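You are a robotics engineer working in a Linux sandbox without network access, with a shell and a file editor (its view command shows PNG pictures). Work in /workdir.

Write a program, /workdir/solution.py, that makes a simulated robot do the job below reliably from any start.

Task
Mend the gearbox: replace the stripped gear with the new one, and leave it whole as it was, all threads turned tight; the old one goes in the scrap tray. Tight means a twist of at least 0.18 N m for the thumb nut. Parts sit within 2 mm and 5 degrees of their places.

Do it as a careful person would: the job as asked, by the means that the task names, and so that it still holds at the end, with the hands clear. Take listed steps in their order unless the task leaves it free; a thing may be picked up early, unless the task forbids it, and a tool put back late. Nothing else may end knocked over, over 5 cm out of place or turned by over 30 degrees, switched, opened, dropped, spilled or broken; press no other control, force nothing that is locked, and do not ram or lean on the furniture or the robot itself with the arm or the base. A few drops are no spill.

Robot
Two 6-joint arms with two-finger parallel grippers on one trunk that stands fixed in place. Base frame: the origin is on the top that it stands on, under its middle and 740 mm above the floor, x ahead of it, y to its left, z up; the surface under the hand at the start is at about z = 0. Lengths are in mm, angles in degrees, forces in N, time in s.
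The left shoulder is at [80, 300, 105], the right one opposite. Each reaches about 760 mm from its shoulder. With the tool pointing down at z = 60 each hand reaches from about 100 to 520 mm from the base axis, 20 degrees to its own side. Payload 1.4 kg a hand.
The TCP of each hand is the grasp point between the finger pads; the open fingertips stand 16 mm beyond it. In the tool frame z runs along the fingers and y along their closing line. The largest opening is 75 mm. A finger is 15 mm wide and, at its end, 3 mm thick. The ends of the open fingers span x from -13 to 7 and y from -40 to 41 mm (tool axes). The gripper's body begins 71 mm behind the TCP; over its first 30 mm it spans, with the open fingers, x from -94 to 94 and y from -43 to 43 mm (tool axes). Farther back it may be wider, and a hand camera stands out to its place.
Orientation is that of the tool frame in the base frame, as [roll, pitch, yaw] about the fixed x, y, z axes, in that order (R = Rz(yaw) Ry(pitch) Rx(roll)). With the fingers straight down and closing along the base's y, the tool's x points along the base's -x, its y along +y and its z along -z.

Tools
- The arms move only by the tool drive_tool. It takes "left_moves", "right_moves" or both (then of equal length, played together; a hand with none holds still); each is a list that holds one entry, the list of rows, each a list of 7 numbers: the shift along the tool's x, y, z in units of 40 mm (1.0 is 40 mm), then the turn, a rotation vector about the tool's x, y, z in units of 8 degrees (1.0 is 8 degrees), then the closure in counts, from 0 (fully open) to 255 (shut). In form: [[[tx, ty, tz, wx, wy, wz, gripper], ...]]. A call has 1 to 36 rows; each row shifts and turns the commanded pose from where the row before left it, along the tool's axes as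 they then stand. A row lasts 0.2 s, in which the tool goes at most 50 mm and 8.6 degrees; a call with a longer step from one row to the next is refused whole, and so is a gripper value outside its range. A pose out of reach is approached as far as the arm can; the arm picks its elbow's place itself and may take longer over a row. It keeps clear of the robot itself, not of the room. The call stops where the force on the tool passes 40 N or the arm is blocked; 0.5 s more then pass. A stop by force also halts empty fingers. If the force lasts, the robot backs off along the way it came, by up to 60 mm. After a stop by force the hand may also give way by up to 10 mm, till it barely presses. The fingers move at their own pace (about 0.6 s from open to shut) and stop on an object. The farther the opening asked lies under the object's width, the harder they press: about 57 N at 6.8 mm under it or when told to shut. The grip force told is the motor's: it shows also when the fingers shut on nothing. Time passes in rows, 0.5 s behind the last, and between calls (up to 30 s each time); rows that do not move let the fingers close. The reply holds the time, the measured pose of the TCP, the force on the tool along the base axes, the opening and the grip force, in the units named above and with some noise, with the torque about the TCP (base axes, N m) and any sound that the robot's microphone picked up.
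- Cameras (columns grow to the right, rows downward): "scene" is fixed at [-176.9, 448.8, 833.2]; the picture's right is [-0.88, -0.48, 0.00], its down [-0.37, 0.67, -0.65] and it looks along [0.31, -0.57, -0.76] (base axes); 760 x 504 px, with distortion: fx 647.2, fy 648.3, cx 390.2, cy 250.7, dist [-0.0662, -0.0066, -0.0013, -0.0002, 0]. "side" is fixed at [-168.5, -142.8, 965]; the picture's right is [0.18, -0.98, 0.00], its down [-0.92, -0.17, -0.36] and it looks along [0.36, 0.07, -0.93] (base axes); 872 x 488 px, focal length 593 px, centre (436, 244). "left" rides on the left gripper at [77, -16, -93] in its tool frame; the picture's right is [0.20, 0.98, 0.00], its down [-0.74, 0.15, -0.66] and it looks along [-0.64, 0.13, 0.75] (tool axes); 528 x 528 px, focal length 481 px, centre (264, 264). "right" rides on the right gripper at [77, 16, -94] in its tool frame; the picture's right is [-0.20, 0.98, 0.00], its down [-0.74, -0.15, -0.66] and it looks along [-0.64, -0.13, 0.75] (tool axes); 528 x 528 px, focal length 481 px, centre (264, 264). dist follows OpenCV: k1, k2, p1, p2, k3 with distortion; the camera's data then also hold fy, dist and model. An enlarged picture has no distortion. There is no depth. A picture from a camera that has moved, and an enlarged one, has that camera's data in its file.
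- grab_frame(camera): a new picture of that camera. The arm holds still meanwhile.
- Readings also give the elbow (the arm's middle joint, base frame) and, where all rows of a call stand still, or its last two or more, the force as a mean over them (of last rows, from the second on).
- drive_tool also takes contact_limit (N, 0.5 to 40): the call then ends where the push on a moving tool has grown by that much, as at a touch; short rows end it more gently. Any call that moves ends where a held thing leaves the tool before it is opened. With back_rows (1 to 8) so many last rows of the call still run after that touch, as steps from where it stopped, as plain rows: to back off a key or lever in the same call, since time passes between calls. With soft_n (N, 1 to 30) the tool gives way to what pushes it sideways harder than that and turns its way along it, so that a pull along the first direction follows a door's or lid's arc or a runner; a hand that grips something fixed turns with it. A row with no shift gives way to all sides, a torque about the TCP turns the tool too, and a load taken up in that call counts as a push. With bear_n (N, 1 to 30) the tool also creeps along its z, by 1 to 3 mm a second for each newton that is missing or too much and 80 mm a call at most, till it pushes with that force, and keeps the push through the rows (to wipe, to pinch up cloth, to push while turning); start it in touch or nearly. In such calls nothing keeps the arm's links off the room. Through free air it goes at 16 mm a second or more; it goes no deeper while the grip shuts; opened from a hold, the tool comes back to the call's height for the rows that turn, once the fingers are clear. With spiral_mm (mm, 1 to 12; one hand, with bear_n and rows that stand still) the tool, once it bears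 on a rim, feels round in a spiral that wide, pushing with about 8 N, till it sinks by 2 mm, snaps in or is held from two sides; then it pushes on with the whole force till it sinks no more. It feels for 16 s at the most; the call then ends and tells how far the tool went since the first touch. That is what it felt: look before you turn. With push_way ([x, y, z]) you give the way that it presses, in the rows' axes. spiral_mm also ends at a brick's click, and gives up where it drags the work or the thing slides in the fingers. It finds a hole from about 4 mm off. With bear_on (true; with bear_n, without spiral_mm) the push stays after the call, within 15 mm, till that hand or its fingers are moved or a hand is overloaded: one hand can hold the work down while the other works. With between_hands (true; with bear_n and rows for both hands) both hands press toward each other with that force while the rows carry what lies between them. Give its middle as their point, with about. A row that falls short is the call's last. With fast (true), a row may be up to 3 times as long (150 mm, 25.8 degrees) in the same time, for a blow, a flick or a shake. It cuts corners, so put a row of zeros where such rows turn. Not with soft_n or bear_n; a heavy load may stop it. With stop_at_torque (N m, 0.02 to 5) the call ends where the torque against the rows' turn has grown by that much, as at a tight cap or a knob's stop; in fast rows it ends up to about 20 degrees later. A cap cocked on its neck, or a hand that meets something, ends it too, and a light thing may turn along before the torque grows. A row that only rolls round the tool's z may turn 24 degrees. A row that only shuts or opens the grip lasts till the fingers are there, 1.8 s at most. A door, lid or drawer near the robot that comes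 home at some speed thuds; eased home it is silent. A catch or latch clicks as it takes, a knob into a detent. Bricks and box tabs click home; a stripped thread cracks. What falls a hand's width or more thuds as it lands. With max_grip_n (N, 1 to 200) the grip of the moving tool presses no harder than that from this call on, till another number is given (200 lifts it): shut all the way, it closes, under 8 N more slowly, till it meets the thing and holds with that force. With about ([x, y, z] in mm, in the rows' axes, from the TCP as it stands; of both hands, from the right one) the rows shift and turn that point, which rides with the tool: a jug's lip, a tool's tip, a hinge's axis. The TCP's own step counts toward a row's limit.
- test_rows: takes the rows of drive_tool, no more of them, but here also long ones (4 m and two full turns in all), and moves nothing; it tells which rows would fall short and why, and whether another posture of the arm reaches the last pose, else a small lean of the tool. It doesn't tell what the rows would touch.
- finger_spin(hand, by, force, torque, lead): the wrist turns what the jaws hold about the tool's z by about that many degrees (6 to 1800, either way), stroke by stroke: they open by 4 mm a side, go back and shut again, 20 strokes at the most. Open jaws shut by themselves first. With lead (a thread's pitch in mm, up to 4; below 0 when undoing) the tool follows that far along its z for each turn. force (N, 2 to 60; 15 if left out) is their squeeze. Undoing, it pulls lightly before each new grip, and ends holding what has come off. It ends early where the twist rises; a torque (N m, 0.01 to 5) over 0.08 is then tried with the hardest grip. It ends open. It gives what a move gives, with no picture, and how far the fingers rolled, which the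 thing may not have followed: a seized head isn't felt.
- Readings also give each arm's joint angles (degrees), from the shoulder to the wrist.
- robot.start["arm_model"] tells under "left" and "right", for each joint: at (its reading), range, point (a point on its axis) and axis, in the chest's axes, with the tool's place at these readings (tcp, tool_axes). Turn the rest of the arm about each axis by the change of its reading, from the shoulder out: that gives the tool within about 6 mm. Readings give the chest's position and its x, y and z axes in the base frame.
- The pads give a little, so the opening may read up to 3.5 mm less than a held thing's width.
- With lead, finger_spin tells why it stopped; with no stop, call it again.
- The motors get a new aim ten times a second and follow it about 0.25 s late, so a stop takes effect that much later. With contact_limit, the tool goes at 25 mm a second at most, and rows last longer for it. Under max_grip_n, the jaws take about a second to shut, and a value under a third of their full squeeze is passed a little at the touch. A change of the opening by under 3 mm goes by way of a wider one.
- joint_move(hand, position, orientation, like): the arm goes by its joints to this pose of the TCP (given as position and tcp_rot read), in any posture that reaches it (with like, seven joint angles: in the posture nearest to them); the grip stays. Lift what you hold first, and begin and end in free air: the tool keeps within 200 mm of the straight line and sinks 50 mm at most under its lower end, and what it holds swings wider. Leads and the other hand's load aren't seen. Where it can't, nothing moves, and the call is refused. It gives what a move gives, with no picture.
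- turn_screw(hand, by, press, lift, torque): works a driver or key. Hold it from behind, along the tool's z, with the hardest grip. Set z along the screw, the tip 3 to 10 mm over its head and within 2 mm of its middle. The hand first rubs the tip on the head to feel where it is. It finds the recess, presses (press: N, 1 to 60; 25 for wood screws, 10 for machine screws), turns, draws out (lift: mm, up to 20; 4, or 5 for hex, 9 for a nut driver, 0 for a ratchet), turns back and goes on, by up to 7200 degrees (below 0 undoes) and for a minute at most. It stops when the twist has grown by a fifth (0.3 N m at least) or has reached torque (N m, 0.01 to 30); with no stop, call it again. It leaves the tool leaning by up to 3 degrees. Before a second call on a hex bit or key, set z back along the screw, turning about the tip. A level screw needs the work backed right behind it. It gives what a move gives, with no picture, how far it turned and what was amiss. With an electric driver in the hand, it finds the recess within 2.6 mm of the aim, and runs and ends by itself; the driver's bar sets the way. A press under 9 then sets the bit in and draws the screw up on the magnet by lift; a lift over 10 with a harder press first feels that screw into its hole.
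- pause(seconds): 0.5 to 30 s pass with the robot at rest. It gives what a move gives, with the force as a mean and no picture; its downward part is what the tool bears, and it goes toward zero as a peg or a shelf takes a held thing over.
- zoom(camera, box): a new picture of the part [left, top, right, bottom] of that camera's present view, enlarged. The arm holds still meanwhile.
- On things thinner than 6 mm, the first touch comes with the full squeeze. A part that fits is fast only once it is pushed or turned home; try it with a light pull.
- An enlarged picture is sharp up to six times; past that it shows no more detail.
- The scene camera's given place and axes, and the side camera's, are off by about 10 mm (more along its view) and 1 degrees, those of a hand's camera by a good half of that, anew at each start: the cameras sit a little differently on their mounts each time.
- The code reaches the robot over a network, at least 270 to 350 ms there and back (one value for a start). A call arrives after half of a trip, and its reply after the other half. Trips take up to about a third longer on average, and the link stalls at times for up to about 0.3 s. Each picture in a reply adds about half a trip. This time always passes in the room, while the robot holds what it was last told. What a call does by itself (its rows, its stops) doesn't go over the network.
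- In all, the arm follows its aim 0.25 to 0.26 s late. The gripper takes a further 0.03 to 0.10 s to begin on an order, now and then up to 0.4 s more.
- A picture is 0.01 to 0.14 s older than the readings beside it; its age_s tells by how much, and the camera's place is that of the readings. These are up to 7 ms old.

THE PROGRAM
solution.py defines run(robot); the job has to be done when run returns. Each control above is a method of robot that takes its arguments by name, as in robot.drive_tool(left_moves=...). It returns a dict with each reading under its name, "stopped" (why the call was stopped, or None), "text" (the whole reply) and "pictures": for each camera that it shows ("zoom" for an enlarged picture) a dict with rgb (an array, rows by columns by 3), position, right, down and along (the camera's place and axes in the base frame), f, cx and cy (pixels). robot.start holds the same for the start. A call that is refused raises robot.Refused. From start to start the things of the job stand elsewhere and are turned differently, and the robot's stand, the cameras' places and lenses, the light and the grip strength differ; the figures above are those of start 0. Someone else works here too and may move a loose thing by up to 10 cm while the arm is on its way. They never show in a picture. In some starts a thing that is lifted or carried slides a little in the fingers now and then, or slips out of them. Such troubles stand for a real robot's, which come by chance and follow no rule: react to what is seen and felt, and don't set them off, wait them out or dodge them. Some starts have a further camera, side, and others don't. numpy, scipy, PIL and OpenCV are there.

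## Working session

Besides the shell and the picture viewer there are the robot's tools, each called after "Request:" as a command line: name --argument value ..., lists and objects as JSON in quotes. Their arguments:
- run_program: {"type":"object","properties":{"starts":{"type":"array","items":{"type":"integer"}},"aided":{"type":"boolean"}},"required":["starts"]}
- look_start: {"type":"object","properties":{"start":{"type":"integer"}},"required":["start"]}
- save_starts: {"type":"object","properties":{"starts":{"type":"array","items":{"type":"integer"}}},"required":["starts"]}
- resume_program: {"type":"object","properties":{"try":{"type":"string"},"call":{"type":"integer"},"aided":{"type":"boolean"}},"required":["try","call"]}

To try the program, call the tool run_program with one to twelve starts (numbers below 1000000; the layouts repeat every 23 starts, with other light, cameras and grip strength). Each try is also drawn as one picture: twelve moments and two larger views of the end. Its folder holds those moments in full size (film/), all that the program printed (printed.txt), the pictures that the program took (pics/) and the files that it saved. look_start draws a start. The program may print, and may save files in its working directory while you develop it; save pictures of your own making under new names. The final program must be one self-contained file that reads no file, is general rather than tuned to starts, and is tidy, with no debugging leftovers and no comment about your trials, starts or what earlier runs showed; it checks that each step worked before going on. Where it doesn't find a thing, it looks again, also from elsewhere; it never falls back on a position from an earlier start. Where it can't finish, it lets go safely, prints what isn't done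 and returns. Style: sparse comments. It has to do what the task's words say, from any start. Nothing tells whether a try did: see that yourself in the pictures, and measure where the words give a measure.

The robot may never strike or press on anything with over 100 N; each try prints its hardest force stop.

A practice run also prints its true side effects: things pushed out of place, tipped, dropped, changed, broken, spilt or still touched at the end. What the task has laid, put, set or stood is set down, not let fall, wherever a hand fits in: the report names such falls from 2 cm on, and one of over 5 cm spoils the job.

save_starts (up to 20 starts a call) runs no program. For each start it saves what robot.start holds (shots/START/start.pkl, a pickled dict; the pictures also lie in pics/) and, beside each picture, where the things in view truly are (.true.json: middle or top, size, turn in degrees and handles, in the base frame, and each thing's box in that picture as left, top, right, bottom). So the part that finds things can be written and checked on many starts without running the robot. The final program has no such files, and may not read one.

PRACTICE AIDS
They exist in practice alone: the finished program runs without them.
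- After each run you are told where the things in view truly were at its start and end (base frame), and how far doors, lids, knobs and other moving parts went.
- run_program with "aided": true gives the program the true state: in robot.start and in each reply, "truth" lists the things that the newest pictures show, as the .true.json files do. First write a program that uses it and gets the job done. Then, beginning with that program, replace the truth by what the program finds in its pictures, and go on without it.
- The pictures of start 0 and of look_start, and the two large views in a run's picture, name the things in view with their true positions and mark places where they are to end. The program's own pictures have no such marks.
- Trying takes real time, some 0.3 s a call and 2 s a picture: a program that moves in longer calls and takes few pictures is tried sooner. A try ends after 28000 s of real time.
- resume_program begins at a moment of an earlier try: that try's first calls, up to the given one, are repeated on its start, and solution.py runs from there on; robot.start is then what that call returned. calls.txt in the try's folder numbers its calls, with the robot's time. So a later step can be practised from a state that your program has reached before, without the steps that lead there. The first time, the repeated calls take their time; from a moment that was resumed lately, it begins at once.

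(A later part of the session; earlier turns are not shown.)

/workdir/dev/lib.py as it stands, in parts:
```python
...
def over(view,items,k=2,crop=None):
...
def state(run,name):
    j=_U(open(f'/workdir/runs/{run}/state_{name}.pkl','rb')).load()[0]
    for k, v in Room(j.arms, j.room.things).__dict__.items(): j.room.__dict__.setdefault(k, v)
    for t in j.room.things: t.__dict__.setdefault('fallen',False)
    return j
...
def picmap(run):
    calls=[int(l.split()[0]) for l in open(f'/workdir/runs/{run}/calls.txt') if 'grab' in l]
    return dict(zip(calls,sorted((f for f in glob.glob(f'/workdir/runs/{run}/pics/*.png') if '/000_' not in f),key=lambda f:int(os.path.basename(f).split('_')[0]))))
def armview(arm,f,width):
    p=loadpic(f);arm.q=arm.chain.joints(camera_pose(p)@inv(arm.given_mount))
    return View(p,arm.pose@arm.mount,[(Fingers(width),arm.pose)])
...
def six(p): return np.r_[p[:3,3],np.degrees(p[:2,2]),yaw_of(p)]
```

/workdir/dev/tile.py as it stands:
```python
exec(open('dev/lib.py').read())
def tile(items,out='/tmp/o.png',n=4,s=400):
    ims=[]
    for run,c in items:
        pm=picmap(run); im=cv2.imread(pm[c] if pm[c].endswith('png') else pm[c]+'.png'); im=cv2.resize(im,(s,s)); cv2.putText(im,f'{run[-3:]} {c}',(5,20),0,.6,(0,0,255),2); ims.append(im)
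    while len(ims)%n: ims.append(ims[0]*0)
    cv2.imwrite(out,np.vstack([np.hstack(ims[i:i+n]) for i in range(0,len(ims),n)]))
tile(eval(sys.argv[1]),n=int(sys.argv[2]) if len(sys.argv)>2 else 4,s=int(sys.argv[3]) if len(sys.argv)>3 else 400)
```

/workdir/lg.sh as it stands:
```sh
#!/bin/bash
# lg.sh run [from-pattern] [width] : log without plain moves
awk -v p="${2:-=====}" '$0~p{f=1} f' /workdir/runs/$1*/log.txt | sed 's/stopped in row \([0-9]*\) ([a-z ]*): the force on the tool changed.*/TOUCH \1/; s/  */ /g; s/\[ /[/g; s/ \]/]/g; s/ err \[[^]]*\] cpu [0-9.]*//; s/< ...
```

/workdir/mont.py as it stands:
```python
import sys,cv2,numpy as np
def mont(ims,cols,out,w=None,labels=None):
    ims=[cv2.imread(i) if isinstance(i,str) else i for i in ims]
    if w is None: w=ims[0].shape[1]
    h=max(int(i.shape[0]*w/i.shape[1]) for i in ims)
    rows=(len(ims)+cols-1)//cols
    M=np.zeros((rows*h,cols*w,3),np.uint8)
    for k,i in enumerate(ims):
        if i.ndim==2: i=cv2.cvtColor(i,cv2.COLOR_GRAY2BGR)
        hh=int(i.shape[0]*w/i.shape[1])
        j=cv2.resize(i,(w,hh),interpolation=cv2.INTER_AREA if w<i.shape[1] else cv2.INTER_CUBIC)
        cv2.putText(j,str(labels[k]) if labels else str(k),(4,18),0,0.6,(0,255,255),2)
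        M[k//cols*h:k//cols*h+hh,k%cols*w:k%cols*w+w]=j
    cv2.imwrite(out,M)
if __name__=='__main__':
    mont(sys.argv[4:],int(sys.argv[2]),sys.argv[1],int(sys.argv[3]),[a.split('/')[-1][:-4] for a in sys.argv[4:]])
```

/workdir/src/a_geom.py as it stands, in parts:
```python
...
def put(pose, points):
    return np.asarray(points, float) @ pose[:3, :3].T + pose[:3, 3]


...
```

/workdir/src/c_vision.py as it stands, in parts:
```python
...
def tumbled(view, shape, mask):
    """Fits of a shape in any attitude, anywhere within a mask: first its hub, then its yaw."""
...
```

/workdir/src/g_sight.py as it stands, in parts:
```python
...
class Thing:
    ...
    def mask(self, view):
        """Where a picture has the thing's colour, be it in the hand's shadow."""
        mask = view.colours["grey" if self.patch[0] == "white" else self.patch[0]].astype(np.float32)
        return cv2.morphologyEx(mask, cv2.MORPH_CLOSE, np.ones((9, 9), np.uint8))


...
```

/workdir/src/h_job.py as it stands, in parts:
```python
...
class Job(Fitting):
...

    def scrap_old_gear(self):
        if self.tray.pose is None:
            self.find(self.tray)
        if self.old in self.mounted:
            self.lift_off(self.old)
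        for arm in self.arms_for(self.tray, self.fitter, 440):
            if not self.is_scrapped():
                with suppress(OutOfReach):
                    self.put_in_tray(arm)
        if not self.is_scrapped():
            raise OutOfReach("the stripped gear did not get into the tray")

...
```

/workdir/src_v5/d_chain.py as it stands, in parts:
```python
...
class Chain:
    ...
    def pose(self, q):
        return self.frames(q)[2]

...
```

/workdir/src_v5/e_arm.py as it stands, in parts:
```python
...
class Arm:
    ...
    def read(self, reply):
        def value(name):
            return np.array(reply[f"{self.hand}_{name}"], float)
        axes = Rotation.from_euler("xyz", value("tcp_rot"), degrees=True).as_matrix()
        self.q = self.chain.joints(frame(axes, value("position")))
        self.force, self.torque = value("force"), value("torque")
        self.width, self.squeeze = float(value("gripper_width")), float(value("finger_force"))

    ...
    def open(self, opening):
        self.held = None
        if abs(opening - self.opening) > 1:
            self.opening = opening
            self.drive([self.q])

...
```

```bash
cd /workdir && ./lg.sh 032_start471 "^.(209) " 170 | head -40; echo; ./lg.sh 032_start423 "^.(503) " 170 | grep -v "settle\|  r \|  l \|route\|not there" | head -70
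```

```text
[209 316] FORCED new gear fit_new_gear 9 11 [20.4 18.1 106.1]
[210 321] l travel<approach<go 11 p [155.6 148.9 129.9] F [0.6 -0.5 0.6] Tz 0.0 w 22.6 0.0
[211 323] r drive<travel<approach 0 seconds=0.7 p [214.8 -430.3 175.2] F [-0.6 0.5 0.] Tz -0.03 w 74.7 0.0
[211 323] TROUBLE Slipped the new gear slipped out of the fingers drive<follow<travel<approach<go
[212 324] l open<gaze<trace<attempt 1 p [155.1 149.3 129.9] F [-0.6 -0.4 1.4] Tz -0.02 w 74.6 0.1
[212 324] ranked l 234 [0.5 0.5 0.6 0.6] [57. -29. 119. 81. 88. -0.] cpu 0.2
[213 324] route z 165 173 154 worst 0.0 cpu 0.0
[215 327] l travel<approach<go 5 p [127.2 186.6 154.4] F [0.3 -0.3 0.2] Tz 0.0 w 74.6 0.1
[216 327] look l gearbox [155.6 149. 0.3 0.1 -0.1 -108.7] 0.86
[216 327] not there new gear [156.5 149.3 48.8 -1.5 2.3 -116.1] 0.32
[216 327] seat new gear None 0.32
[216 327] ranked l 233 [0.5 0.5 0.6 0.6] [57. -29. 119. 81. 88. -1.] cpu 0.3
[217 327] route z 154 worst 0.0 cpu 0.0
[219 330] l travel<approach<go 1 p [129.3 186.2 152.8] F [0.1 0. 0.] Tz 0.02 w 74.6 0.0
[220 330] not there new gear [228.6 33.6 4.9 -2.9 -5.4 0.6] 0.32
[220 330] not there new gear [373. 154.1 -11.3 6.6 1. 20.5] 0.32
[220 330] not real new gear [272.7 83.1 180.5 -7.2 12.5 -47.6] 0.72 0.75
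[220 330] not real new gear [278.1 81.7 179.1 -8.9 12.6 -38.1] 0.81 0.78
[220 330] not real new gear [348.3 16.9 122. 9.9 -11.9 143.3] 0.76 0.75
[220 330] not real new gear [271.3 96.8 154.8 9.3 -13.4 142.8] 0.73 0.72
[220 330] not there new gear [226.4 19.2 168.8 -29.1 -0.9 54.6] 0.59
[220 330] look l new gear [133.1 39.6 23.2 -55.3 1.2 49.3] 0.76
[221 340] l open<pick_up<fetch<fit 1 p [129.5 186.3 152.9] F [-1.1 0.5 -0.3] Tz -0.01 w 38.0 0.1
[221 340] ranked l 22 [40.4 40.8 50.6 52.8] [114. -21. 154. 27. 122. -73.] cpu 0.2
[221 340] TROUBLE OutOfReach the left hand finds no way there approach<go<pick_up<fetch<fit<fit_new_gear
[222 342] r open<pick_up<fetch<fit 1 p [215.4 -430.3 175.7] F [-0.5 -0.2 0.1] Tz 0.01 w 38.0 0.0
[222 342] ranked l 1 [0.2] [-40. -15. 105. 78. 90. -0.] cpu 0.0
[223 342] route z 157 160 163 165 168 170 171 173 175 176 worst 0.0 cpu 0.1
[225 346] l travel<approach<park 13 p [215.4 430. 176.5] F [0.1 0. -0.5] Tz -0.03 w 38.0 0.1
[225 346] ranked r 18 [61.1 65.4 69.6 74.5] [101. 32. 87. 75. 111. -73.] cpu 0.0
[225 346] TROUBLE OutOfReach the right hand finds no way there approach<go<pick_up<fetch<fit<fit_new_gear
[225 346] TROUBLE OutOfReach no hand gets to the new gear fetch<fit<fit_new_gear<attempt
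[225 346] ranked l 22 [40.4 40.8 50.6 52.8] [114. -21. 154. 27. 122. -73.] cpu 0.0
[225 346] TROUBLE OutOfReach the left hand finds no way there approach<go<pick_up<fetch<fit<fit_new_gear
[225 346] ranked r 18 [61.1 65.4 69.6 74.5] [101. 32. 87. 75. 111. -73.] cpu 0.0
[225 346] TROUBLE OutOfReach the right hand finds no way there approach<go<pick_up<fetch<fit<fit_new_gear
[225 346] TROUBLE OutOfReach no hand gets to the new gear fetch<fit<fit_new_gear<attempt
[225 346] ranked l 22 [40.4 40.8 50.6 52.8] [114. -21. 154. 27. 122. -73.] cpu 0.0
[225 346] TROUBLE OutOfReach the left hand finds no way there approach<go<pick_up<fetch<fit<fit_new_gear
[225 346] ranked r 18 [61.1 65.4 69.6 74.5] [101. 32. 87. 75. 111. -73.] cpu 0.0

[503 1060] look r gearbox [176.2 -122.2 -0.1 0.1 -0.1 -100.8] 0.88
[503 1060] seat new gear [0.1 -0.1 45.9 -0.1 -0.2 0.4] 0.88
[503 1060] ===== fit_cover call 503 real 1382
[504 1062] l open<pick_up<fetch<fit 1 p [215.3 431.3 176.5] F [-0.3 0.4 -0.2] Tz 0.01 w 45.8 0.0
[504 1062] ranked r 1 [0.2] [-40. -15. 105. 78. 90. 0.] cpu 0.1
[507 1066] r travel<approach<park 10 p [214.7 -430.7 175.1] F [-0.8 -0.2 -0.1] Tz 0.0 w 31.6 0.1
[507 1066] ranked l 112 [4.4 4.4 4.5 4.6] [90. -7. 129. 66. 87. -36.] cpu 0.1
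[510 1072] l travel<approach<go 22 p [76.5 141.2 54.4] F [0.9 1.6 0.3] Tz 0.03 w 45.8 0.1
[511 1072] not real cover [71.5 -57.9 -146.5 56.9 -2.1 159.7] 0.69 0.52
[511 1072] look l cover NOT SEEN 0.48
[512 1081] l open<gaze<find<pick_up 1 p [76.6 141.3 53.9] F [0. -0.3 -0.1] Tz -0.02 w 75.0 0.1
[512 1081] ranked l 431 [0.9 0.9 1. 1.] [84. -16. 123. 78. 91. -16.] cpu 0.3
[515 1084] l travel<approach<go 4 p [89.8 165. 109.5] F [-0.5 1.5 -0.3] Tz -0.01 w 75.0 0.1
[516 1084] not real cover [188.5 56.2 -70. -54.5 -4. 36.8] 0.79 0.63
[516 1084] not real cover [253.7 -56.7 -5.4 49.8 28.4 160.3] 0.7 0.48
[516 1084] not real cover [279.6 -104.8 7.8 50.4 27. 147.7] 0.76 0.54
[516 1084] look l cover NOT SEEN 0.76
[518 1084] hints cover [267. 243.] [273. -156.] [14. 44.] [74. 297.] [267. 245.] [150. -59.]
[518 1084] ranked l 495 [0.6 0.6 0.6 0.6] [14. -24. 119. 76. 89. -5.] cpu 0.4
[521 1098] l travel<approach<go 11 p [212.1 262.9 142.8] F [0.9 -0.4 0.3] Tz -0.02 w 75.0 0.1
[522 1098] not real cover [325.3 148.7 91.6 30.3 48.3 -25.5] 0.78 0.6
[522 1098] not real cover [344.5 140. 62.6 30.2 48.4 -165.5] 0.75 0.63
[522 1098] not real cover [390.3 116.9 12.5 30.2 48.4 -140.5] 0.72 0.58
[522 1098] not real cover [383.7 120.5 17.1 30.2 48.4 -125.] 0.7 0.59
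[522 1098] look l cover NOT SEEN 0.7
[523 1108] r open<gaze<find<pick_up 1 p [214.7 -431. 175.5] F [0.7 -0.3 0.8] Tz 0.0 w 75.0 0.1
[523 1108] ranked l 1 [4.8] [-40. -15. 105. 78. 90. 0.] cpu 0.0
[526 1112] l travel<approach<park 7 p [226.9 403.3 171.2] F [0.2 0.8 0.2] Tz 0.01 w 75.0 0.0
[527 1114] l travel<approach<park 4 contact_limit=12 p [216.8 430.5 176.] F [-0.5 0.3 -0.6] Tz -0.02 w 75.0 0.0
[527 1114] ranked r 452 [0.6 0.6 0.6 0.6] [28. -3. 102. 80. 83. 107.] cpu 0.3
[530 1118] r travel<approach<go 9 p [271.4 -118.5 156.9] F [1.5 0.7 0.2] Tz 0.02 w 75.0 0.1
[531 1118] not real cover [280.6 -157.2 9.9 -3.5 3.8 68.9] 0.64 0.38
[531 1118] look r cover [197.5 -200.2 71.1 -45.6 34.6 170.] 0.69
[531 1118] TROUBLE Moved the cover was not where it had been pick_up<fetch<fit<fit_cover<attempt
[532 1128] r open<pick_up<fetch<fit 1 p [271.2 -118.4 156.9] F [-0.4 0.2 -0.2] Tz -0.01 w 45.9 0.1
[532 1128] ranked r 34 [34.9 35.4 36.7 37.4] [87. -42. 141. 71. 110. -57.] cpu 0.1
[532 1128] TROUBLE OutOfReach the right hand finds no way there approach<go<pick_up<fetch<fit<fit_cover
[533 1130] l open<pick_up<fetch<fit 1 p [216.9 430.6 176.1] F [0.1 0.2 -0.5] Tz 0.02 w 46.0 0.0
[533 1130] ranked r 1 [0.2] [-40. -15. 105. 78. 90. 0.] cpu 0.0
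[536 1133] r travel<approach<park 9 p [216.1 -429. 175.7] F [-0.1 0.6 -2.] Tz -0.02 w 45.9 0.1
[536 1133] ranked l 0 [] cpu 0.0
[536 1133] TROUBLE OutOfReach the left hand finds no way there approach<go<pick_up<fetch<fit<fit_cover
[536 1133] TROUBLE OutOfReach no hand gets to the cover fetch<fit<fit_cover<attempt
[536 1133] ranked r 34 [29.9 30.4 31.7 32.4] [87. -42. 141. 71. 110. -57.] cpu 0.0
[539 1141] r travel<approach<go 25 p [155.9 -198.2 104.1] F [0. 0.2 0.2] Tz -0.03 w 45.9 0.0
[540 1141] look r cover NOT SEEN 0.6
[541 1149] r open<gaze<find<pick_up 1 p [156.2 -198.1 103.8] F [0.1 1. -0.1] Tz -0.02 w 75.0 0.1
[541 1149] ranked r 189 [0.6 0.7 0.8 0.9] [38. -31. 118. 84. 87. -3.] cpu 0.2
[544 1154] r travel<approach<go 15 p [153.2 -222.4 159.2] F [-0.1 0.2 -0.8] Tz 0.0 w 75.0 0.0
[545 1154] not real cover [279.9 -157.5 12.6 0. 0.2 69.1] 0.56 0.16
[545 1154] look r cover NOT SEEN 0.6
[545 1154] ranked r 239 [0.4 0.5 0.6 0.7] [61. -21. 113. 80. 91. 20.] cpu 0.2
[548 1166] r travel<approach<go 3 p [129.8 -148.7 160.4] F [-0.3 -0.7 -1.5] Tz 0.02 w 75.0 0.1
[549 1166] look r cover NOT SEEN 0.56
[549 1166] ranked r 418 [0.9 1. 1. 1.1] [63. -15. 113. 81. 108. -98.] cpu 0.3
[552 1179] r travel<approach<go 16 p [240.2 -148.8 165.1] F [1.1 0.3 0.9] Tz 0.0 w 75.0 0.0
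[553 1179] not real cover [280.7 -156.3 13.3 -1.1 -2.6 69.] 0.72 0.46
[553 1179] not real cover [236.2 10.2 -36.1 48.8 28.2 52.2] 0.74 0.4
[553 1179] not real cover [227.6 18.8 -18.9 48.7 28.2 -41.6] 0.69 0.45
[553 1179] look r cover NOT SEEN 0.69
[553 1179] ranked r 411 [0.6 0.6 0.7 0.8] [81. -31. 120. 82. 88. -0.] cpu 0.3
[556 1192] r travel<approach<go 12 p [75.1 -181.6 152.2] F [0.8 0.7 1.7] Tz 0.0 w 75.0 0.0
[557 1192] look r cover NOT SEEN 0.5
[557 1192] ranked r 253 [1.3 1.6 1.9 2.] [35. -38. 127. 82. 90. 14.] cpu 0.2
[560 1204] r travel<approach<go 8 p [130.1 -239.1 133.1] F [-0.2 -0.5 -0.4] Tz 0.01 w 75.0 0.0
[561 1204] look r cover NOT SEEN 0.63
[561 1204] ranked r 382 [0.8 0.8 0.8 1.] [57. 14. 90. 78. 83. 76.] cpu 0.2
[564 1218] r travel<approach<go 8 p [179.7 -0.4 127.4] F [-1. -0.3 -0.6] Tz -0.02 w 75.0 0.1
[565 1218] not real cover [375.2 -282.9 31.9 25.9 -9.4 -130.4] 0.69 0.71
[565 1218] not real cover [376.3 -237.5 39.8 25.8 -9.5 138.8] 0.7 0.7
```

```bash
cd /workdir && python3 dev/tile.py "[('032_start429',121),('032_start429',290),('032_start429',299),('032_start463',227),('032_start463',232),('032_start463',242),('032_start471',220),('032_start423',136),('032_start423',531),('032_start423',553),('032_start423',166),('032_start423',511)]"
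```

```text
(no output)
```

View /tmp/o.png

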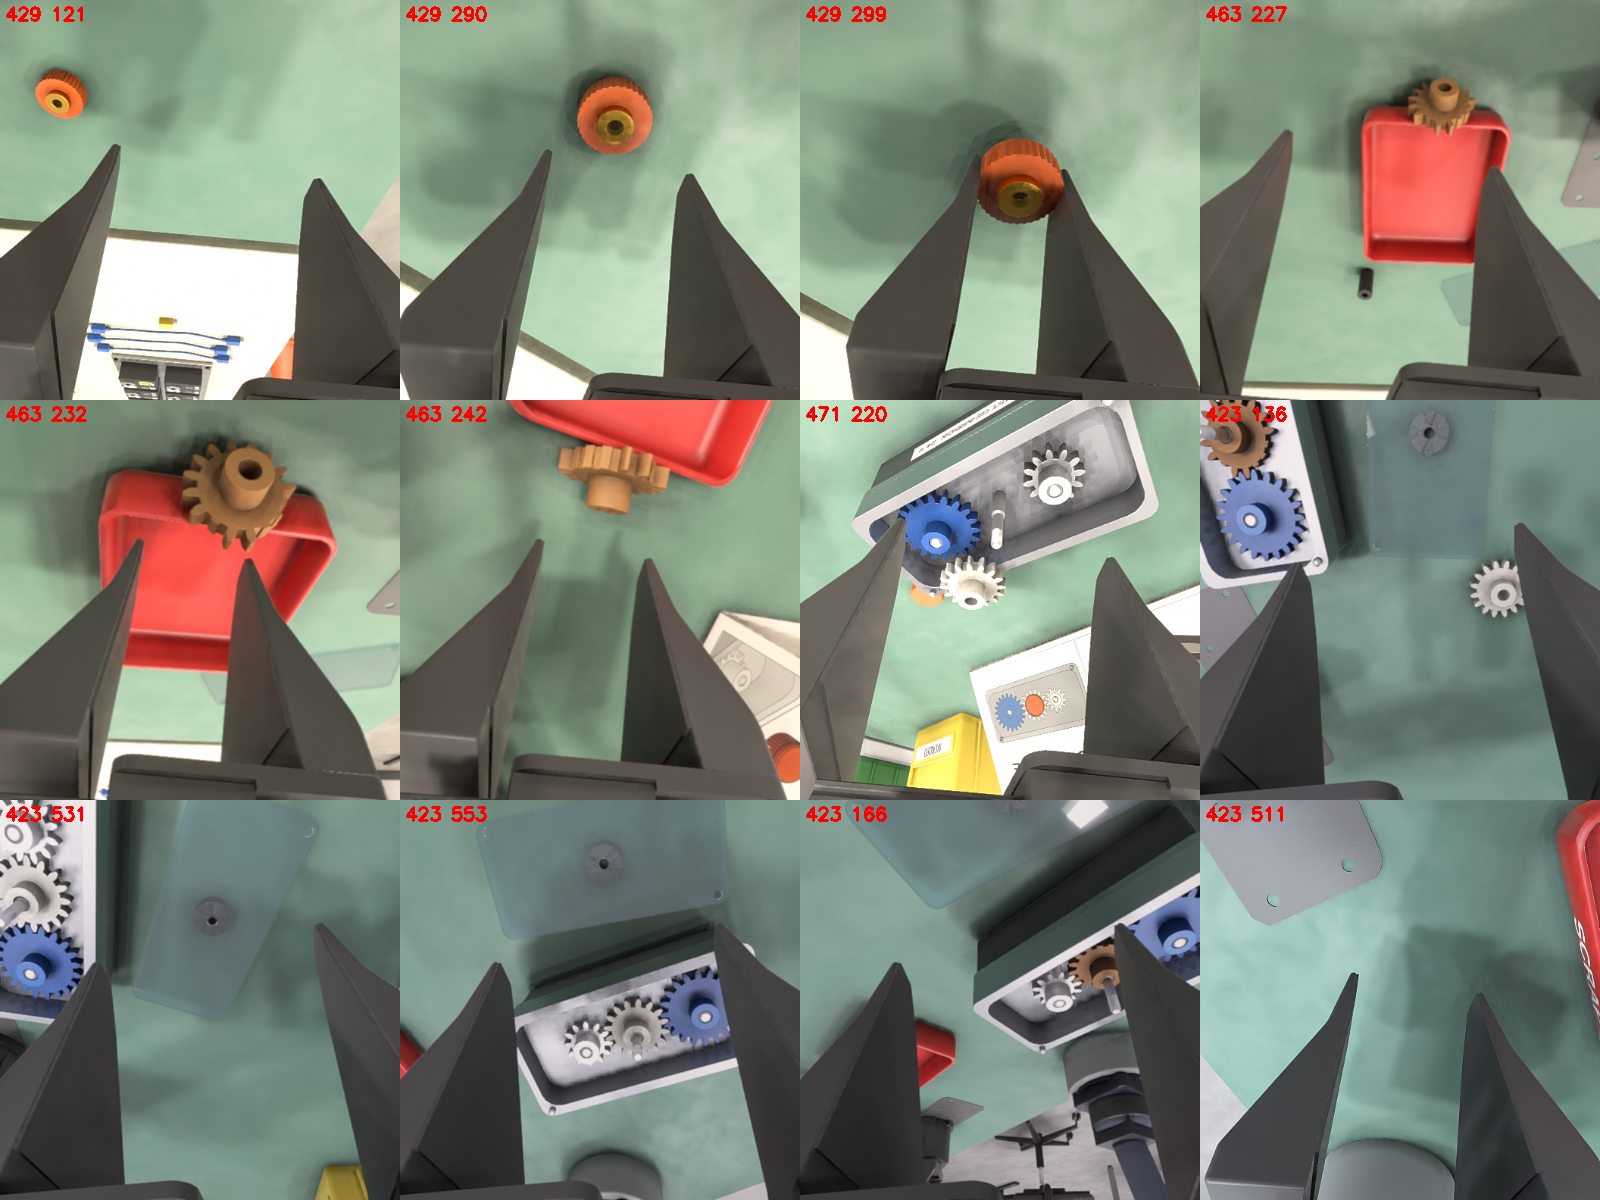

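```bash
cd /workdir && for d in runs/0[12]* runs/030*; do [ -f $d/log.txt ] || continue; grep -q FORCED $d/log.txt && continue; grep -n "slipped out" $d/log.txt | cut -d: -f1 | while read n; do echo "== $(basename $d)"; awk -v n=$n 'NR<=n' $d/log.txt | grep -E "^\[[0-9]+ [0-9]+\]    [lr] |TROUBLE" | tail -5 | sed 's/  */ /g; s/ F \[[^]]*\] Tz [^ ]*//' | cut -c1-120; awk -v n=$n 'NR>n' $d/log.txt | grep " look " | head -1 | sed 's/ err .*//; s/  */ /g'; done; done 2>&1 | grep -v "seconds=0.7" | head -150
```

```text
== 015_start1
[170 282] r settle 1 p [ 295.2 -361.8 19.6] w 45.9 0.1
[171 284] r shut<pick_up<fetch<fit_cover 2 p [ 294.7 -362. 19.5] w 24.1 53.8
[172 285] r pick_up<fetch 2 p [ 295.3 -363. 37.2] w 24.1 53.6
[176 289] r approach<go 16 p [ 292.4 -318.3 178.1] w 17.8 0.0 stopped in row 9 (right hand): the held thing left the too
[176 289] TROUBLE Slipped the cover slipped out of the fingers
== 015_start1
[170 282] r settle 1 p [ 295.2 -361.8 19.6] w 45.9 0.1
[171 284] r shut<pick_up<fetch<fit_cover 2 p [ 294.7 -362. 19.5] w 24.1 53.8
[172 285] r pick_up<fetch 2 p [ 295.3 -363. 37.2] w 24.1 53.6
[176 289] r approach<go 16 p [ 292.4 -318.3 178.1] w 17.8 0.0 stopped in row 9 (right hand): the held thing left the too
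[176 289] TROUBLE Slipped the cover slipped out of the fingers
== 015_start1
[170 282] r settle 1 p [ 295.2 -361.8 19.6] w 45.9 0.1
[171 284] r shut<pick_up<fetch<fit_cover 2 p [ 294.7 -362. 19.5] w 24.1 53.8
[172 285] r pick_up<fetch 2 p [ 295.3 -363. 37.2] w 24.1 53.6
[176 289] r approach<go 16 p [ 292.4 -318.3 178.1] w 17.8 0.0 stopped in row 9 (right hand): the held thing left the too
[176 289] TROUBLE Slipped the cover slipped out of the fingers
== 018_start1
[81 158] r shut<lift_off<remove_cover<attempt 2 p [ 313.2 -161.3 88. ] w 24.9 54.0
[82 160] r feel<draw_up<lift_off 7 contact_limit=9.0 p [ 313.9 -161. 115.7] w 24.9 53.5
[86 168] r approach<go<bring_over 25 p [ 266.1 -398.8 65.3] w 24.9 53.6
[87 169] r set_down<lay_aside<put_aside 2 p [ 266.2 -397.8 43.1] w 25.2 0.0
[87 169] TROUBLE Slipped the cover slipped out of the fingers drive<follow<set_down<lay_aside<put_aside
[98 185] look l cover NOT SEEN 0.55
== 018_start4
[330 536] r swing_back<tighten<fit_nut<attempt 3 fast=True p [265.2 -49.6 102.9] w 47.6 0.1
[331 539] r wind<tighten<fit_nut<attempt 10 fast=True stop_at_torque=0.12 p [269.3 -49.6 102.4] w 30.6 40.2
[332 542] r swing_back<tighten<fit_nut<attempt 9 fast=True p [265.7 -49.8 106.3] w 47.9 0.0
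[333 545] r wind<tighten<fit_nut<attempt 10 fast=True stop_at_torque=0.12 p [282.5 -58.2 101.2] w 22.5 0.0 stopped in ro
[333 545] TROUBLE Slipped the thumb nut slipped out of the fingers drive<wind<tighten<fit_nut<attempt
[340 553] look r gearbox [268.6 -49.6 -0.2 0.2 0.3 108.8] 0.73
== 025_start0
[171 278] r settle<pick_up 2 p [ 262.2 -485.3 20.3] w 45.9 0.1
[172 280] r shut<pick_up<fetch<fit 2 p [ 261.4 -486.3 20.5] w 24.4 56.4
[173 281] r pick_up<fetch<fit 2 p [ 266.7 -486. 40.9] w 24.4 56.4
[177 285] r approach<go<go_to_box 19 p [ 263.1 -344.1 174.6] w 17.6 0.1 stopped in row 10 (right hand): the held thing l
[177 285] TROUBLE Slipped the cover slipped out of the fingers drive<follow<approach<go<go_to_box
[182 290] look r cover NOT SEEN 0.28
== 025_start0
[234 352] r settle<pick_up 1 p [ 101.2 -503.2 19.6] w 52.4 0.0
[235 353] r shut<pick_up<fetch<fit_nut 2 p [ 101.4 -503.7 19.7] w 30.5 56.0
[236 355] r pick_up<fetch<fit_nut 2 p [ 102.4 -507.1 40.7] w 30.5 56.5
[240 360] r approach<go<go_to_box 22 p [ 258.7 -348.7 175.3] w 23.7 0.0 heard: thud stopped in row 13 (right hand): the 
[240 360] TROUBLE Slipped the thumb nut slipped out of the fingers drive<follow<approach<go<go_to_box
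[245 363] look r thumb nut [ 393.2 -507.1 -7. -1.7 2.8 -34.5] 0.81
== 026_start14
[158 265] r settle<pick_up 1 p [ 62.5 -130.8 27.1] w 37.8 0.0
[159 266] r shut<pick_up<fetch<fit 2 p [ 62.6 -131.7 27. ] w 16.0 37.1
[160 268] r pick_up<fetch<fit 2 p [ 64.8 -128. 47.6] w 16.0 37.4
[164 272] r travel<approach<go 10 p [88.4 0.3 75.5] w 8.6 0.1 stopped in row 9 (right hand): the held thing left the too
[164 272] TROUBLE Slipped the new gear slipped out of the fingers drive<follow<travel<approach<go
[169 276] look r new gear NOT SEEN 0.24
== 026_start17
[269 424] l turn_nut<tighten<fit_nut<attempt 8 fast=True stop_at_torque=0.16 p [213.7 118.2 107.6] w 29.9 56.4
[270 428] l regrip<tighten<fit_nut<attempt 10 fast=True p [221.3 117.1 107.1] w 29.9 56.4
[271 432] l turn_nut<tighten<fit_nut<attempt 8 fast=True stop_at_torque=0.16 p [211.2 117.5 106.9] w 29.9 55.4
[272 436] l regrip<tighten<fit_nut<attempt 10 fast=True p [231. 114.2 107.2] w 26.6 0.1 stopped in row 10 (left hand): t
[272 436] TROUBLE Slipped the thumb nut slipped out of the fingers drive<regrip<tighten<fit_nut<attempt
[278 441] look l gearbox [219. 113.9 0.2 0.1 -0.1 -29.2] 0.77
== 026_start20
[45 68] r turn_nut<unscrew<remove_nut<attempt 8 fast=True p [178.2 10.7 105.2] w 30.6 56.3
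[46 72] r regrip<unscrew<remove_nut<attempt 10 fast=True p [184.1 15. 103.9] w 30.9 56.9
[47 75] r turn_nut<unscrew<remove_nut<attempt 8 fast=True p [180.3 5. 105.6] w 30.9 56.9
[48 78] r regrip<unscrew<remove_nut<attempt 10 fast=True p [193.9 17.3 105.6] w 24.9 5.8
[48 78] TROUBLE Slipped the thumb nut slipped out of the fingers drive<regrip<unscrew<remove_nut<attempt
[55 85] look r gearbox [ 180.3 -2. 1.2 0.3 0.3 -129.6] 0.72
== 026_start5
[254 380] r settle<pick_up 1 p [ 257.7 -597.4 20.2] w 52.0 0.1
[255 381] r shut<pick_up<fetch<fit_nut 2 p [ 257.7 -597.8 20. ] w 30.7 57.1
[256 382] r pick_up<fetch<fit_nut 2 p [ 261.9 -600.3 40.1] w 30.7 56.7
[260 387] r travel<approach<go 8 p [ 298.1 -478.4 132.8] w 23.3 0.1 stopped in row 8 (right hand): the held thing left t
[260 387] TROUBLE Slipped the thumb nut slipped out of the fingers drive<follow<travel<approach<go
[265 392] look r gearbox [ 291.8 -444.7 -0.3 -0.3 -0.1 -93.2] 0.85
== 026_start8
[292 491] r turn_nut<tighten<fit_nut<attempt 20 fast=False stop_at_torque=0.16 p [138.5 -58.6 109.9] w 30.2 57.8
[293 495] r regrip<tighten<fit_nut<attempt 10 fast=True p [120.7 -52.2 109.3] w 29.1 57.6
[294 501] r turn_nut<tighten<fit_nut<attempt 20 fast=False stop_at_torque=0.16 p [142. -57.8 110.1] w 28.9 55.9
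[295 505] r regrip<tighten<fit_nut<attempt 10 fast=True p [ 99.3 -62.7 108.8] w 23.8 0.0
[295 505] TROUBLE Slipped the thumb nut slipped out of the fingers drive<regrip<tighten<fit_nut<attempt
[301 511] look r gearbox [134.1 -76.1 0.5 -0.3 0.3 -25.1] 0.79
== 027_start6
[217 311] r settle<pick_up 2 p [ 25.6 -139.2 43. ] w 38.3 0.1
[219 313] r settle<pick_up 2 p [ 21.4 -141.1 27.5] w 38.3 0.0
[220 314] r shut<pick_up<fetch<fit 2 p [ 20.3 -141.2 27.7] w 16.4 38.9
[221 316] r pick_up<fetch<fit 2 p [ 22.1 -136.8 48.7] w 16.8 0.1
[221 316] TROUBLE Slipped the new gear slipped out of the fingers drive<follow<pick_up<fetch<fit
[227 321] look r new gear [ 24.8 -141.8 1.3 0.4 -0.3 7.9] 0.92
== 027_start7
[224 350] r settle<pick_up 2 p [ 232.1 -246.6 24.3] w 38.0 0.1
[225 351] r shut<pick_up<fetch<fit 2 p [ 232.4 -247.4 24.1] w 16.6 42.8
[226 352] r pick_up<fetch<fit 2 p [ 235.7 -246.3 45.1] w 16.6 42.1
[230 357] r travel<approach<go 10 p [ 197.9 -155.1 100. ] w 9.4 0.1 stopped in row 9 (right hand): the held thing left t
[230 357] TROUBLE Slipped the new gear slipped out of the fingers drive<follow<travel<approach<go
[236 364] look r new gear [ 230.6 -198.3 -0.2 0.1 0.1 52.9] 0.9
== 027_start7
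[269 409] r settle<pick_up 1 p [ 262. -444. 35.9] w 46.2 0.0
[271 411] r settle<pick_up 2 p [ 258.3 -444. 21.6] w 46.2 0.0
[272 413] r shut<pick_up<fetch<fit 2 p [ 257.9 -443.5 21.6] w 24.6 57.9
[273 414] r pick_up<fetch<fit 2 p [ 263.2 -445.1 41.7] w 25.6 0.1
[273 414] TROUBLE Slipped the cover slipped out of the fingers drive<follow<pick_up<fetch<fit
[280 424] look r cover [ 255.4 -441.7 0.2 -0.2 0.6 -90.7] 0.88
== 028_start230
[111 182] r feel<comes_off<unscrew 6 contact_limit=5.0 p [119.6 -81.7 116.9] w 30.0 55.7
[112 183] r feel<draw_up<unscrew 1 contact_limit=9.0 p [119.6 -81.2 119.3] w 30.0 55.8
[116 189] r travel<approach<go 24 p [ 175.9 -279.2 106.5] w 22.9 0.2 stopped in row 16 (right hand): the held thing left
[117 191] TROUBLE Slipped the thumb nut slipped out of the fingers drive<follow<travel<approach<go
[122 195] look r thumb nut [ 186.9 -227.8 -2. 1.9 0.4 -49.9] 0.79
== 028_start236
[252 376] r shut<pick_up<fetch<fit 2 p [ 252.7 -402.9 21.3] w 24.7 50.4
[253 377] r pick_up<fetch<fit 2 p [ 255.5 -407.3 41.8] w 24.7 50.8
[257 382] r travel<approach<go 28 p [ 213.9 -322. 118.7] w 17.7 0.1 stopped in row 8 (right hand): the held thing left t
[258 383] TROUBLE Slipped the cover slipped out of the fingers drive<follow<travel<approach<go
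[263 389] look r cover [ 214.9 -349.4 0.9 -0.4 0.5 91.2] 0.86
== 028_start236
[272 401] r shut<pick_up<fetch<fit 2 p [ 219.1 -350.9 20.9] w 25.0 50.4
[273 402] r pick_up<fetch<fit 2 p [ 224.8 -353.1 40.6] w 25.0 50.2
[277 406] r travel<approach<go 26 p [ 205.1 -317.8 150.4] w 17.9 0.1 stopped in row 8 (right hand): the held thing left 
[278 408] TROUBLE Slipped the cover slipped out of the fingers drive<follow<travel<approach<go
[283 414] look r cover [ 222.4 -345.2 0.9 -0.3 0.2 100.8] 0.86
== 028_start236
[326 475] r shut<pick_up<fetch<fit_nut 2 p [ 122. -513.1 21.1] w 30.9 50.8
[327 476] r pick_up<fetch<fit_nut 2 p [ 122.9 -517.2 41.8] w 30.9 50.4
[331 484] r travel<approach<go 20 p [ 162.2 -219.7 115.7] w 23.8 0.1 stopped in row 17 (right hand): the held thing left
[332 485] TROUBLE Slipped the thumb nut slipped out of the fingers drive<follow<travel<approach<go
[337 490] look r thumb nut [ 168.3 -291. 1. 0.5 -0.5 -6. ] 0.84
== 028_start238
[138 228] r shut<lift_off<remove_cover<attempt 2 p [133.6 -56. 91.6] w 24.7 58.2
[139 230] r feel<draw_up<lift_off 7 contact_limit=9.0 p [134. -58. 120.3] w 24.7 58.3
[143 238] r travel<approach<go 22 p [ 210.8 -514.3 72.1] w 25.3 0.0
[144 240] TROUBLE Slipped the cover slipped out of the fingers drive<follow<travel<approach<go
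[149 244] look r cover [ 203.8 -499.6 3.1 1.7 1.7 177.8] 0.88
== 028_start251
[263 391] r settle<pick_up 1 p [ 225.4 -466.9 21.1] w 45.6 0.0
[264 393] r shut<pick_up<fetch<fit 2 p [ 223.5 -467.7 20.6] w 24.9 56.1
[265 394] r pick_up<fetch<fit 2 p [ 227.9 -471.6 39.3] w 26.1 0.1
[266 396] TROUBLE Slipped the cover slipped out of the fingers drive<follow<pick_up<fetch<fit
[273 403] look r cover [ 232.4 -476.6 -0.9 0.6 0.9 -119.6] 0.82
== 029_start311
[279 423] r shut<pick_up<fetch<fit_nut 2 p [ 226.2 -427.1 18.3] w 30.1 57.8
[280 424] r pick_up<fetch<fit_nut 2 p [ 228.8 -430. 39.5] w 30.1 57.3
[284 429] r travel<approach<go 21 p [ 241.2 -289.8 72.9] w 23.5 0.0 stopped in row 10 (right hand): the held thing left 
[285 431] TROUBLE Slipped the thumb nut slipped out of the fingers drive<follow<travel<approach<go
[290 435] look r thumb nut [ 263.8 -215.6 -3.5 1. -0.8 -144.6] 0.69
== 030_start338
[197 302] r shut<pick_up<fetch<fit 2 p [ 222.4 -149.7 23.5] w 16.5 33.2
[198 303] r pick_up<fetch<fit 2 p [ 226. -152.8 44.1] w 16.5 33.0
[202 307] r travel<approach<go 21 p [ 178.8 -134.4 87.2] w 10.1 0.1 stopped in row 8 (right hand): the held thing left t
[203 309] TROUBLE Slipped the new gear slipped out of the fingers drive<follow<travel<approach<go
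[208 313] look r new gear [ 217. -156.4 2.8 0.1 -0.4 51.5] 0.88
```

```bash
cd /workdir && cat shots/0/pics/*right*.true.json 2>/dev/null | head -c 900; echo; cat tr.py; cat > /tmp/t1.py <<'E'
exec(open('dev/lib.py').read())
ims=[]
for run,st,name,c,w in [('032_start463','scrap_old_gear','old',227,75),('032_start463','scrap_old_gear','old',232,38),('032_start463','scrap_old_gear','old',237,75),('032_start471','fit_new_gear','new',220,75)]:
    j=state(run,st);pm=picmap(run);t=getattr(j,name);t.fallen=True;j.mounted.pop(t,None)
    h='left' if 'left' in pm[c] else 'right'
    arm=j.arms[h=='right'];v=armview(arm,pm[c],w);t.pose=None
    v.blockers.append((j.box.shape,j.box.pose));t0=time.time()
    S=sorted(tumbled(v,t.shape,t.mask(v)),key=lambda f:-f[1])
    print(run,c,round(time.time()-t0))
    for p,s in S[:6]:
        eye=put(inv(p),v.pose[:3,3]);print('  ',six(p).round(),round(s,2),'face',round(eye[2]/norm(eye),2),'dist',round(norm(eye)))
    for p,s in (S+S)[:2]: ims.append(cv2.resize(over(v,[(t.shape,p)],crop=40),(350,350)))
cv2.imwrite('/tmp/o.png',np.vstack([np.hstack(ims[:4]),np.hstack(ims[4:])]))
E
python3 /tmp/t1.py
```

```text
{"time_s": 0.0, "things": [{"name": "wrist gearbox", "centre": [114.0, -74.0, 46.0], "size": [164.0, 80.0, 91.0], "yaw": -97.0, "tilt": 0, "foot_top_z": [0.0, 91.0]}, {"name": "steel pinion", "centre": [119.0, -39.0, 56.0], "size": [35.0, 35.0, 20.0], "yaw": -82.0, "tilt": 0, "foot_top_z": [46.0, 66.0]}, {"name": "output gear", "centre": [108.0, -119.0, 56.0], "size": [55.0, 55.0, 20.0], "yaw": -88.0, "tilt": 0, "foot_top_z": [46.0, 66.0]}, {"name": "new gear", "centre": [249.0, -51.0, 10.0], "size": [45.0, 45.0, 20.0], "yaw": 44.0, "tilt": 0, "foot_top_z": [0.0, 20.0]}, {"name": "clear cover", "centre": [114.0, -74.0, 76.0], "size":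 [164.0, 80.0, 16.0], "yaw": -97.0, "tilt": 0, "foot_top_z": [68.0, 84.0]}, {"name": "thumb nut", "centre": [114.0, -74.0, 93.0], "size": [32.0, 32.0, 18.0], "yaw": -97.0, "tilt": 0, "foot_top_z": [84.0, 102.0]}, {"name": "stripped gear", "centre": [114.0, -7
import json,glob,pickle
def truth(s):
    T={}
    for f in glob.glob(f'shots/{s}/pics/*.true.json'):
        for t in json.load(open(f))['things']:
            if 'centre' in t: T[(t['name'],tuple(t['centre']))]=t
    return list(T.values())
if __name__=='__main__':
  for s in range(25):
    st=pickle.load(open(f'shots/{s}/start.pkl','rb'))
    print('---',s,list(st['pictures']),st['left_position'],st['right_position'],st['chest position'],st['pictures']['scene']['position'],st['pictures']['scene']['rgb'].shape, st['pictures']['scene']['f'])
    print('; '.join(f"{t['name']} {[int(x) for x in t['centre']]} {[int(x) for x in t['size']]} {int(t['yaw'])}" for t in sorted(truth(s),key=lambda t:t['name'])))
032_start463 227 7
   [214. 310.   7.   4.  53. -89.] 0.7 face 0.03 dist 259
   [200. 316.  18.   1. -54.  79.] 0.67 face 0.66 dist 253
   [200. 316.  18.   1. -54.  79.] 0.67 face 0.66 dist 253
   [200. 316.  18.   1. -54. 101.] 0.67 face 0.66 dist 253
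   [207. 333. -68.   9. -54. 125.] 0.64 face 0.03 dist 338
   [169. 334. -49.  -2.  53. -54.] 0.62 face 0.03 dist 326
032_start463 232 6
   [ 142.  396. -107.  -52.    4.  -39.] 0.64 face 0.03 dist 311
   [ 215.  383. -116.  -56.    6.  -31.] 0.47 face 0.03 dist 298
   [166. 381. -56. -54.  -5. -31.] 0.43 face 0.04 dist 256
   [165. 384. -59. -54.  -5. -39.] 0.39 face 0.03 dist 260
   [ 192.  421. -114.  -11.   50.  -57.] 0.39 face -0.19 dist 320
   [ 176.  366. -101.   57.    4. -110.] 0.39 face 0.05 dist 281
032_start463 237 6
   [200. 316.  18.   1. -54. 102.] 0.66 face 0.7 dist 256
   [200. 316.  18.   1. -54. 102.] 0.66 face 0.69 dist 256
   [200. 316.  18.   1. -54. 102.] 0.66 face 0.7 dist 256
   [178. 331. -36.  -5.  51. -67.] 0.62 face 0.03 dist 314
   [212. 325. -25.   7.  52. -82.] 0.62 face 0.02 dist 298
   [184. 313.   3.  -5.  51. -63.] 0.6 face 0.03 dist 270
032_start471 220 5
   [279.  84. 180.  -9.  13. -41.] 0.84 face 0.05 dist 274
   [278.  83. 180.  -9.  12. -50.] 0.82 face 0.05 dist 274
   [132.  43.  26. -55.   1.  49.] 0.78 face 0.02 dist 305
   [134.  33.  17. -56.  -0.  44.] 0.76 face 0.03 dist 318
   [349.  16. 122.  10. -12. 144.] 0.76 face 0.04 dist 382
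   [271.  97. 155.   9. -13. 156.] 0.75 face 0.03 dist 266
```

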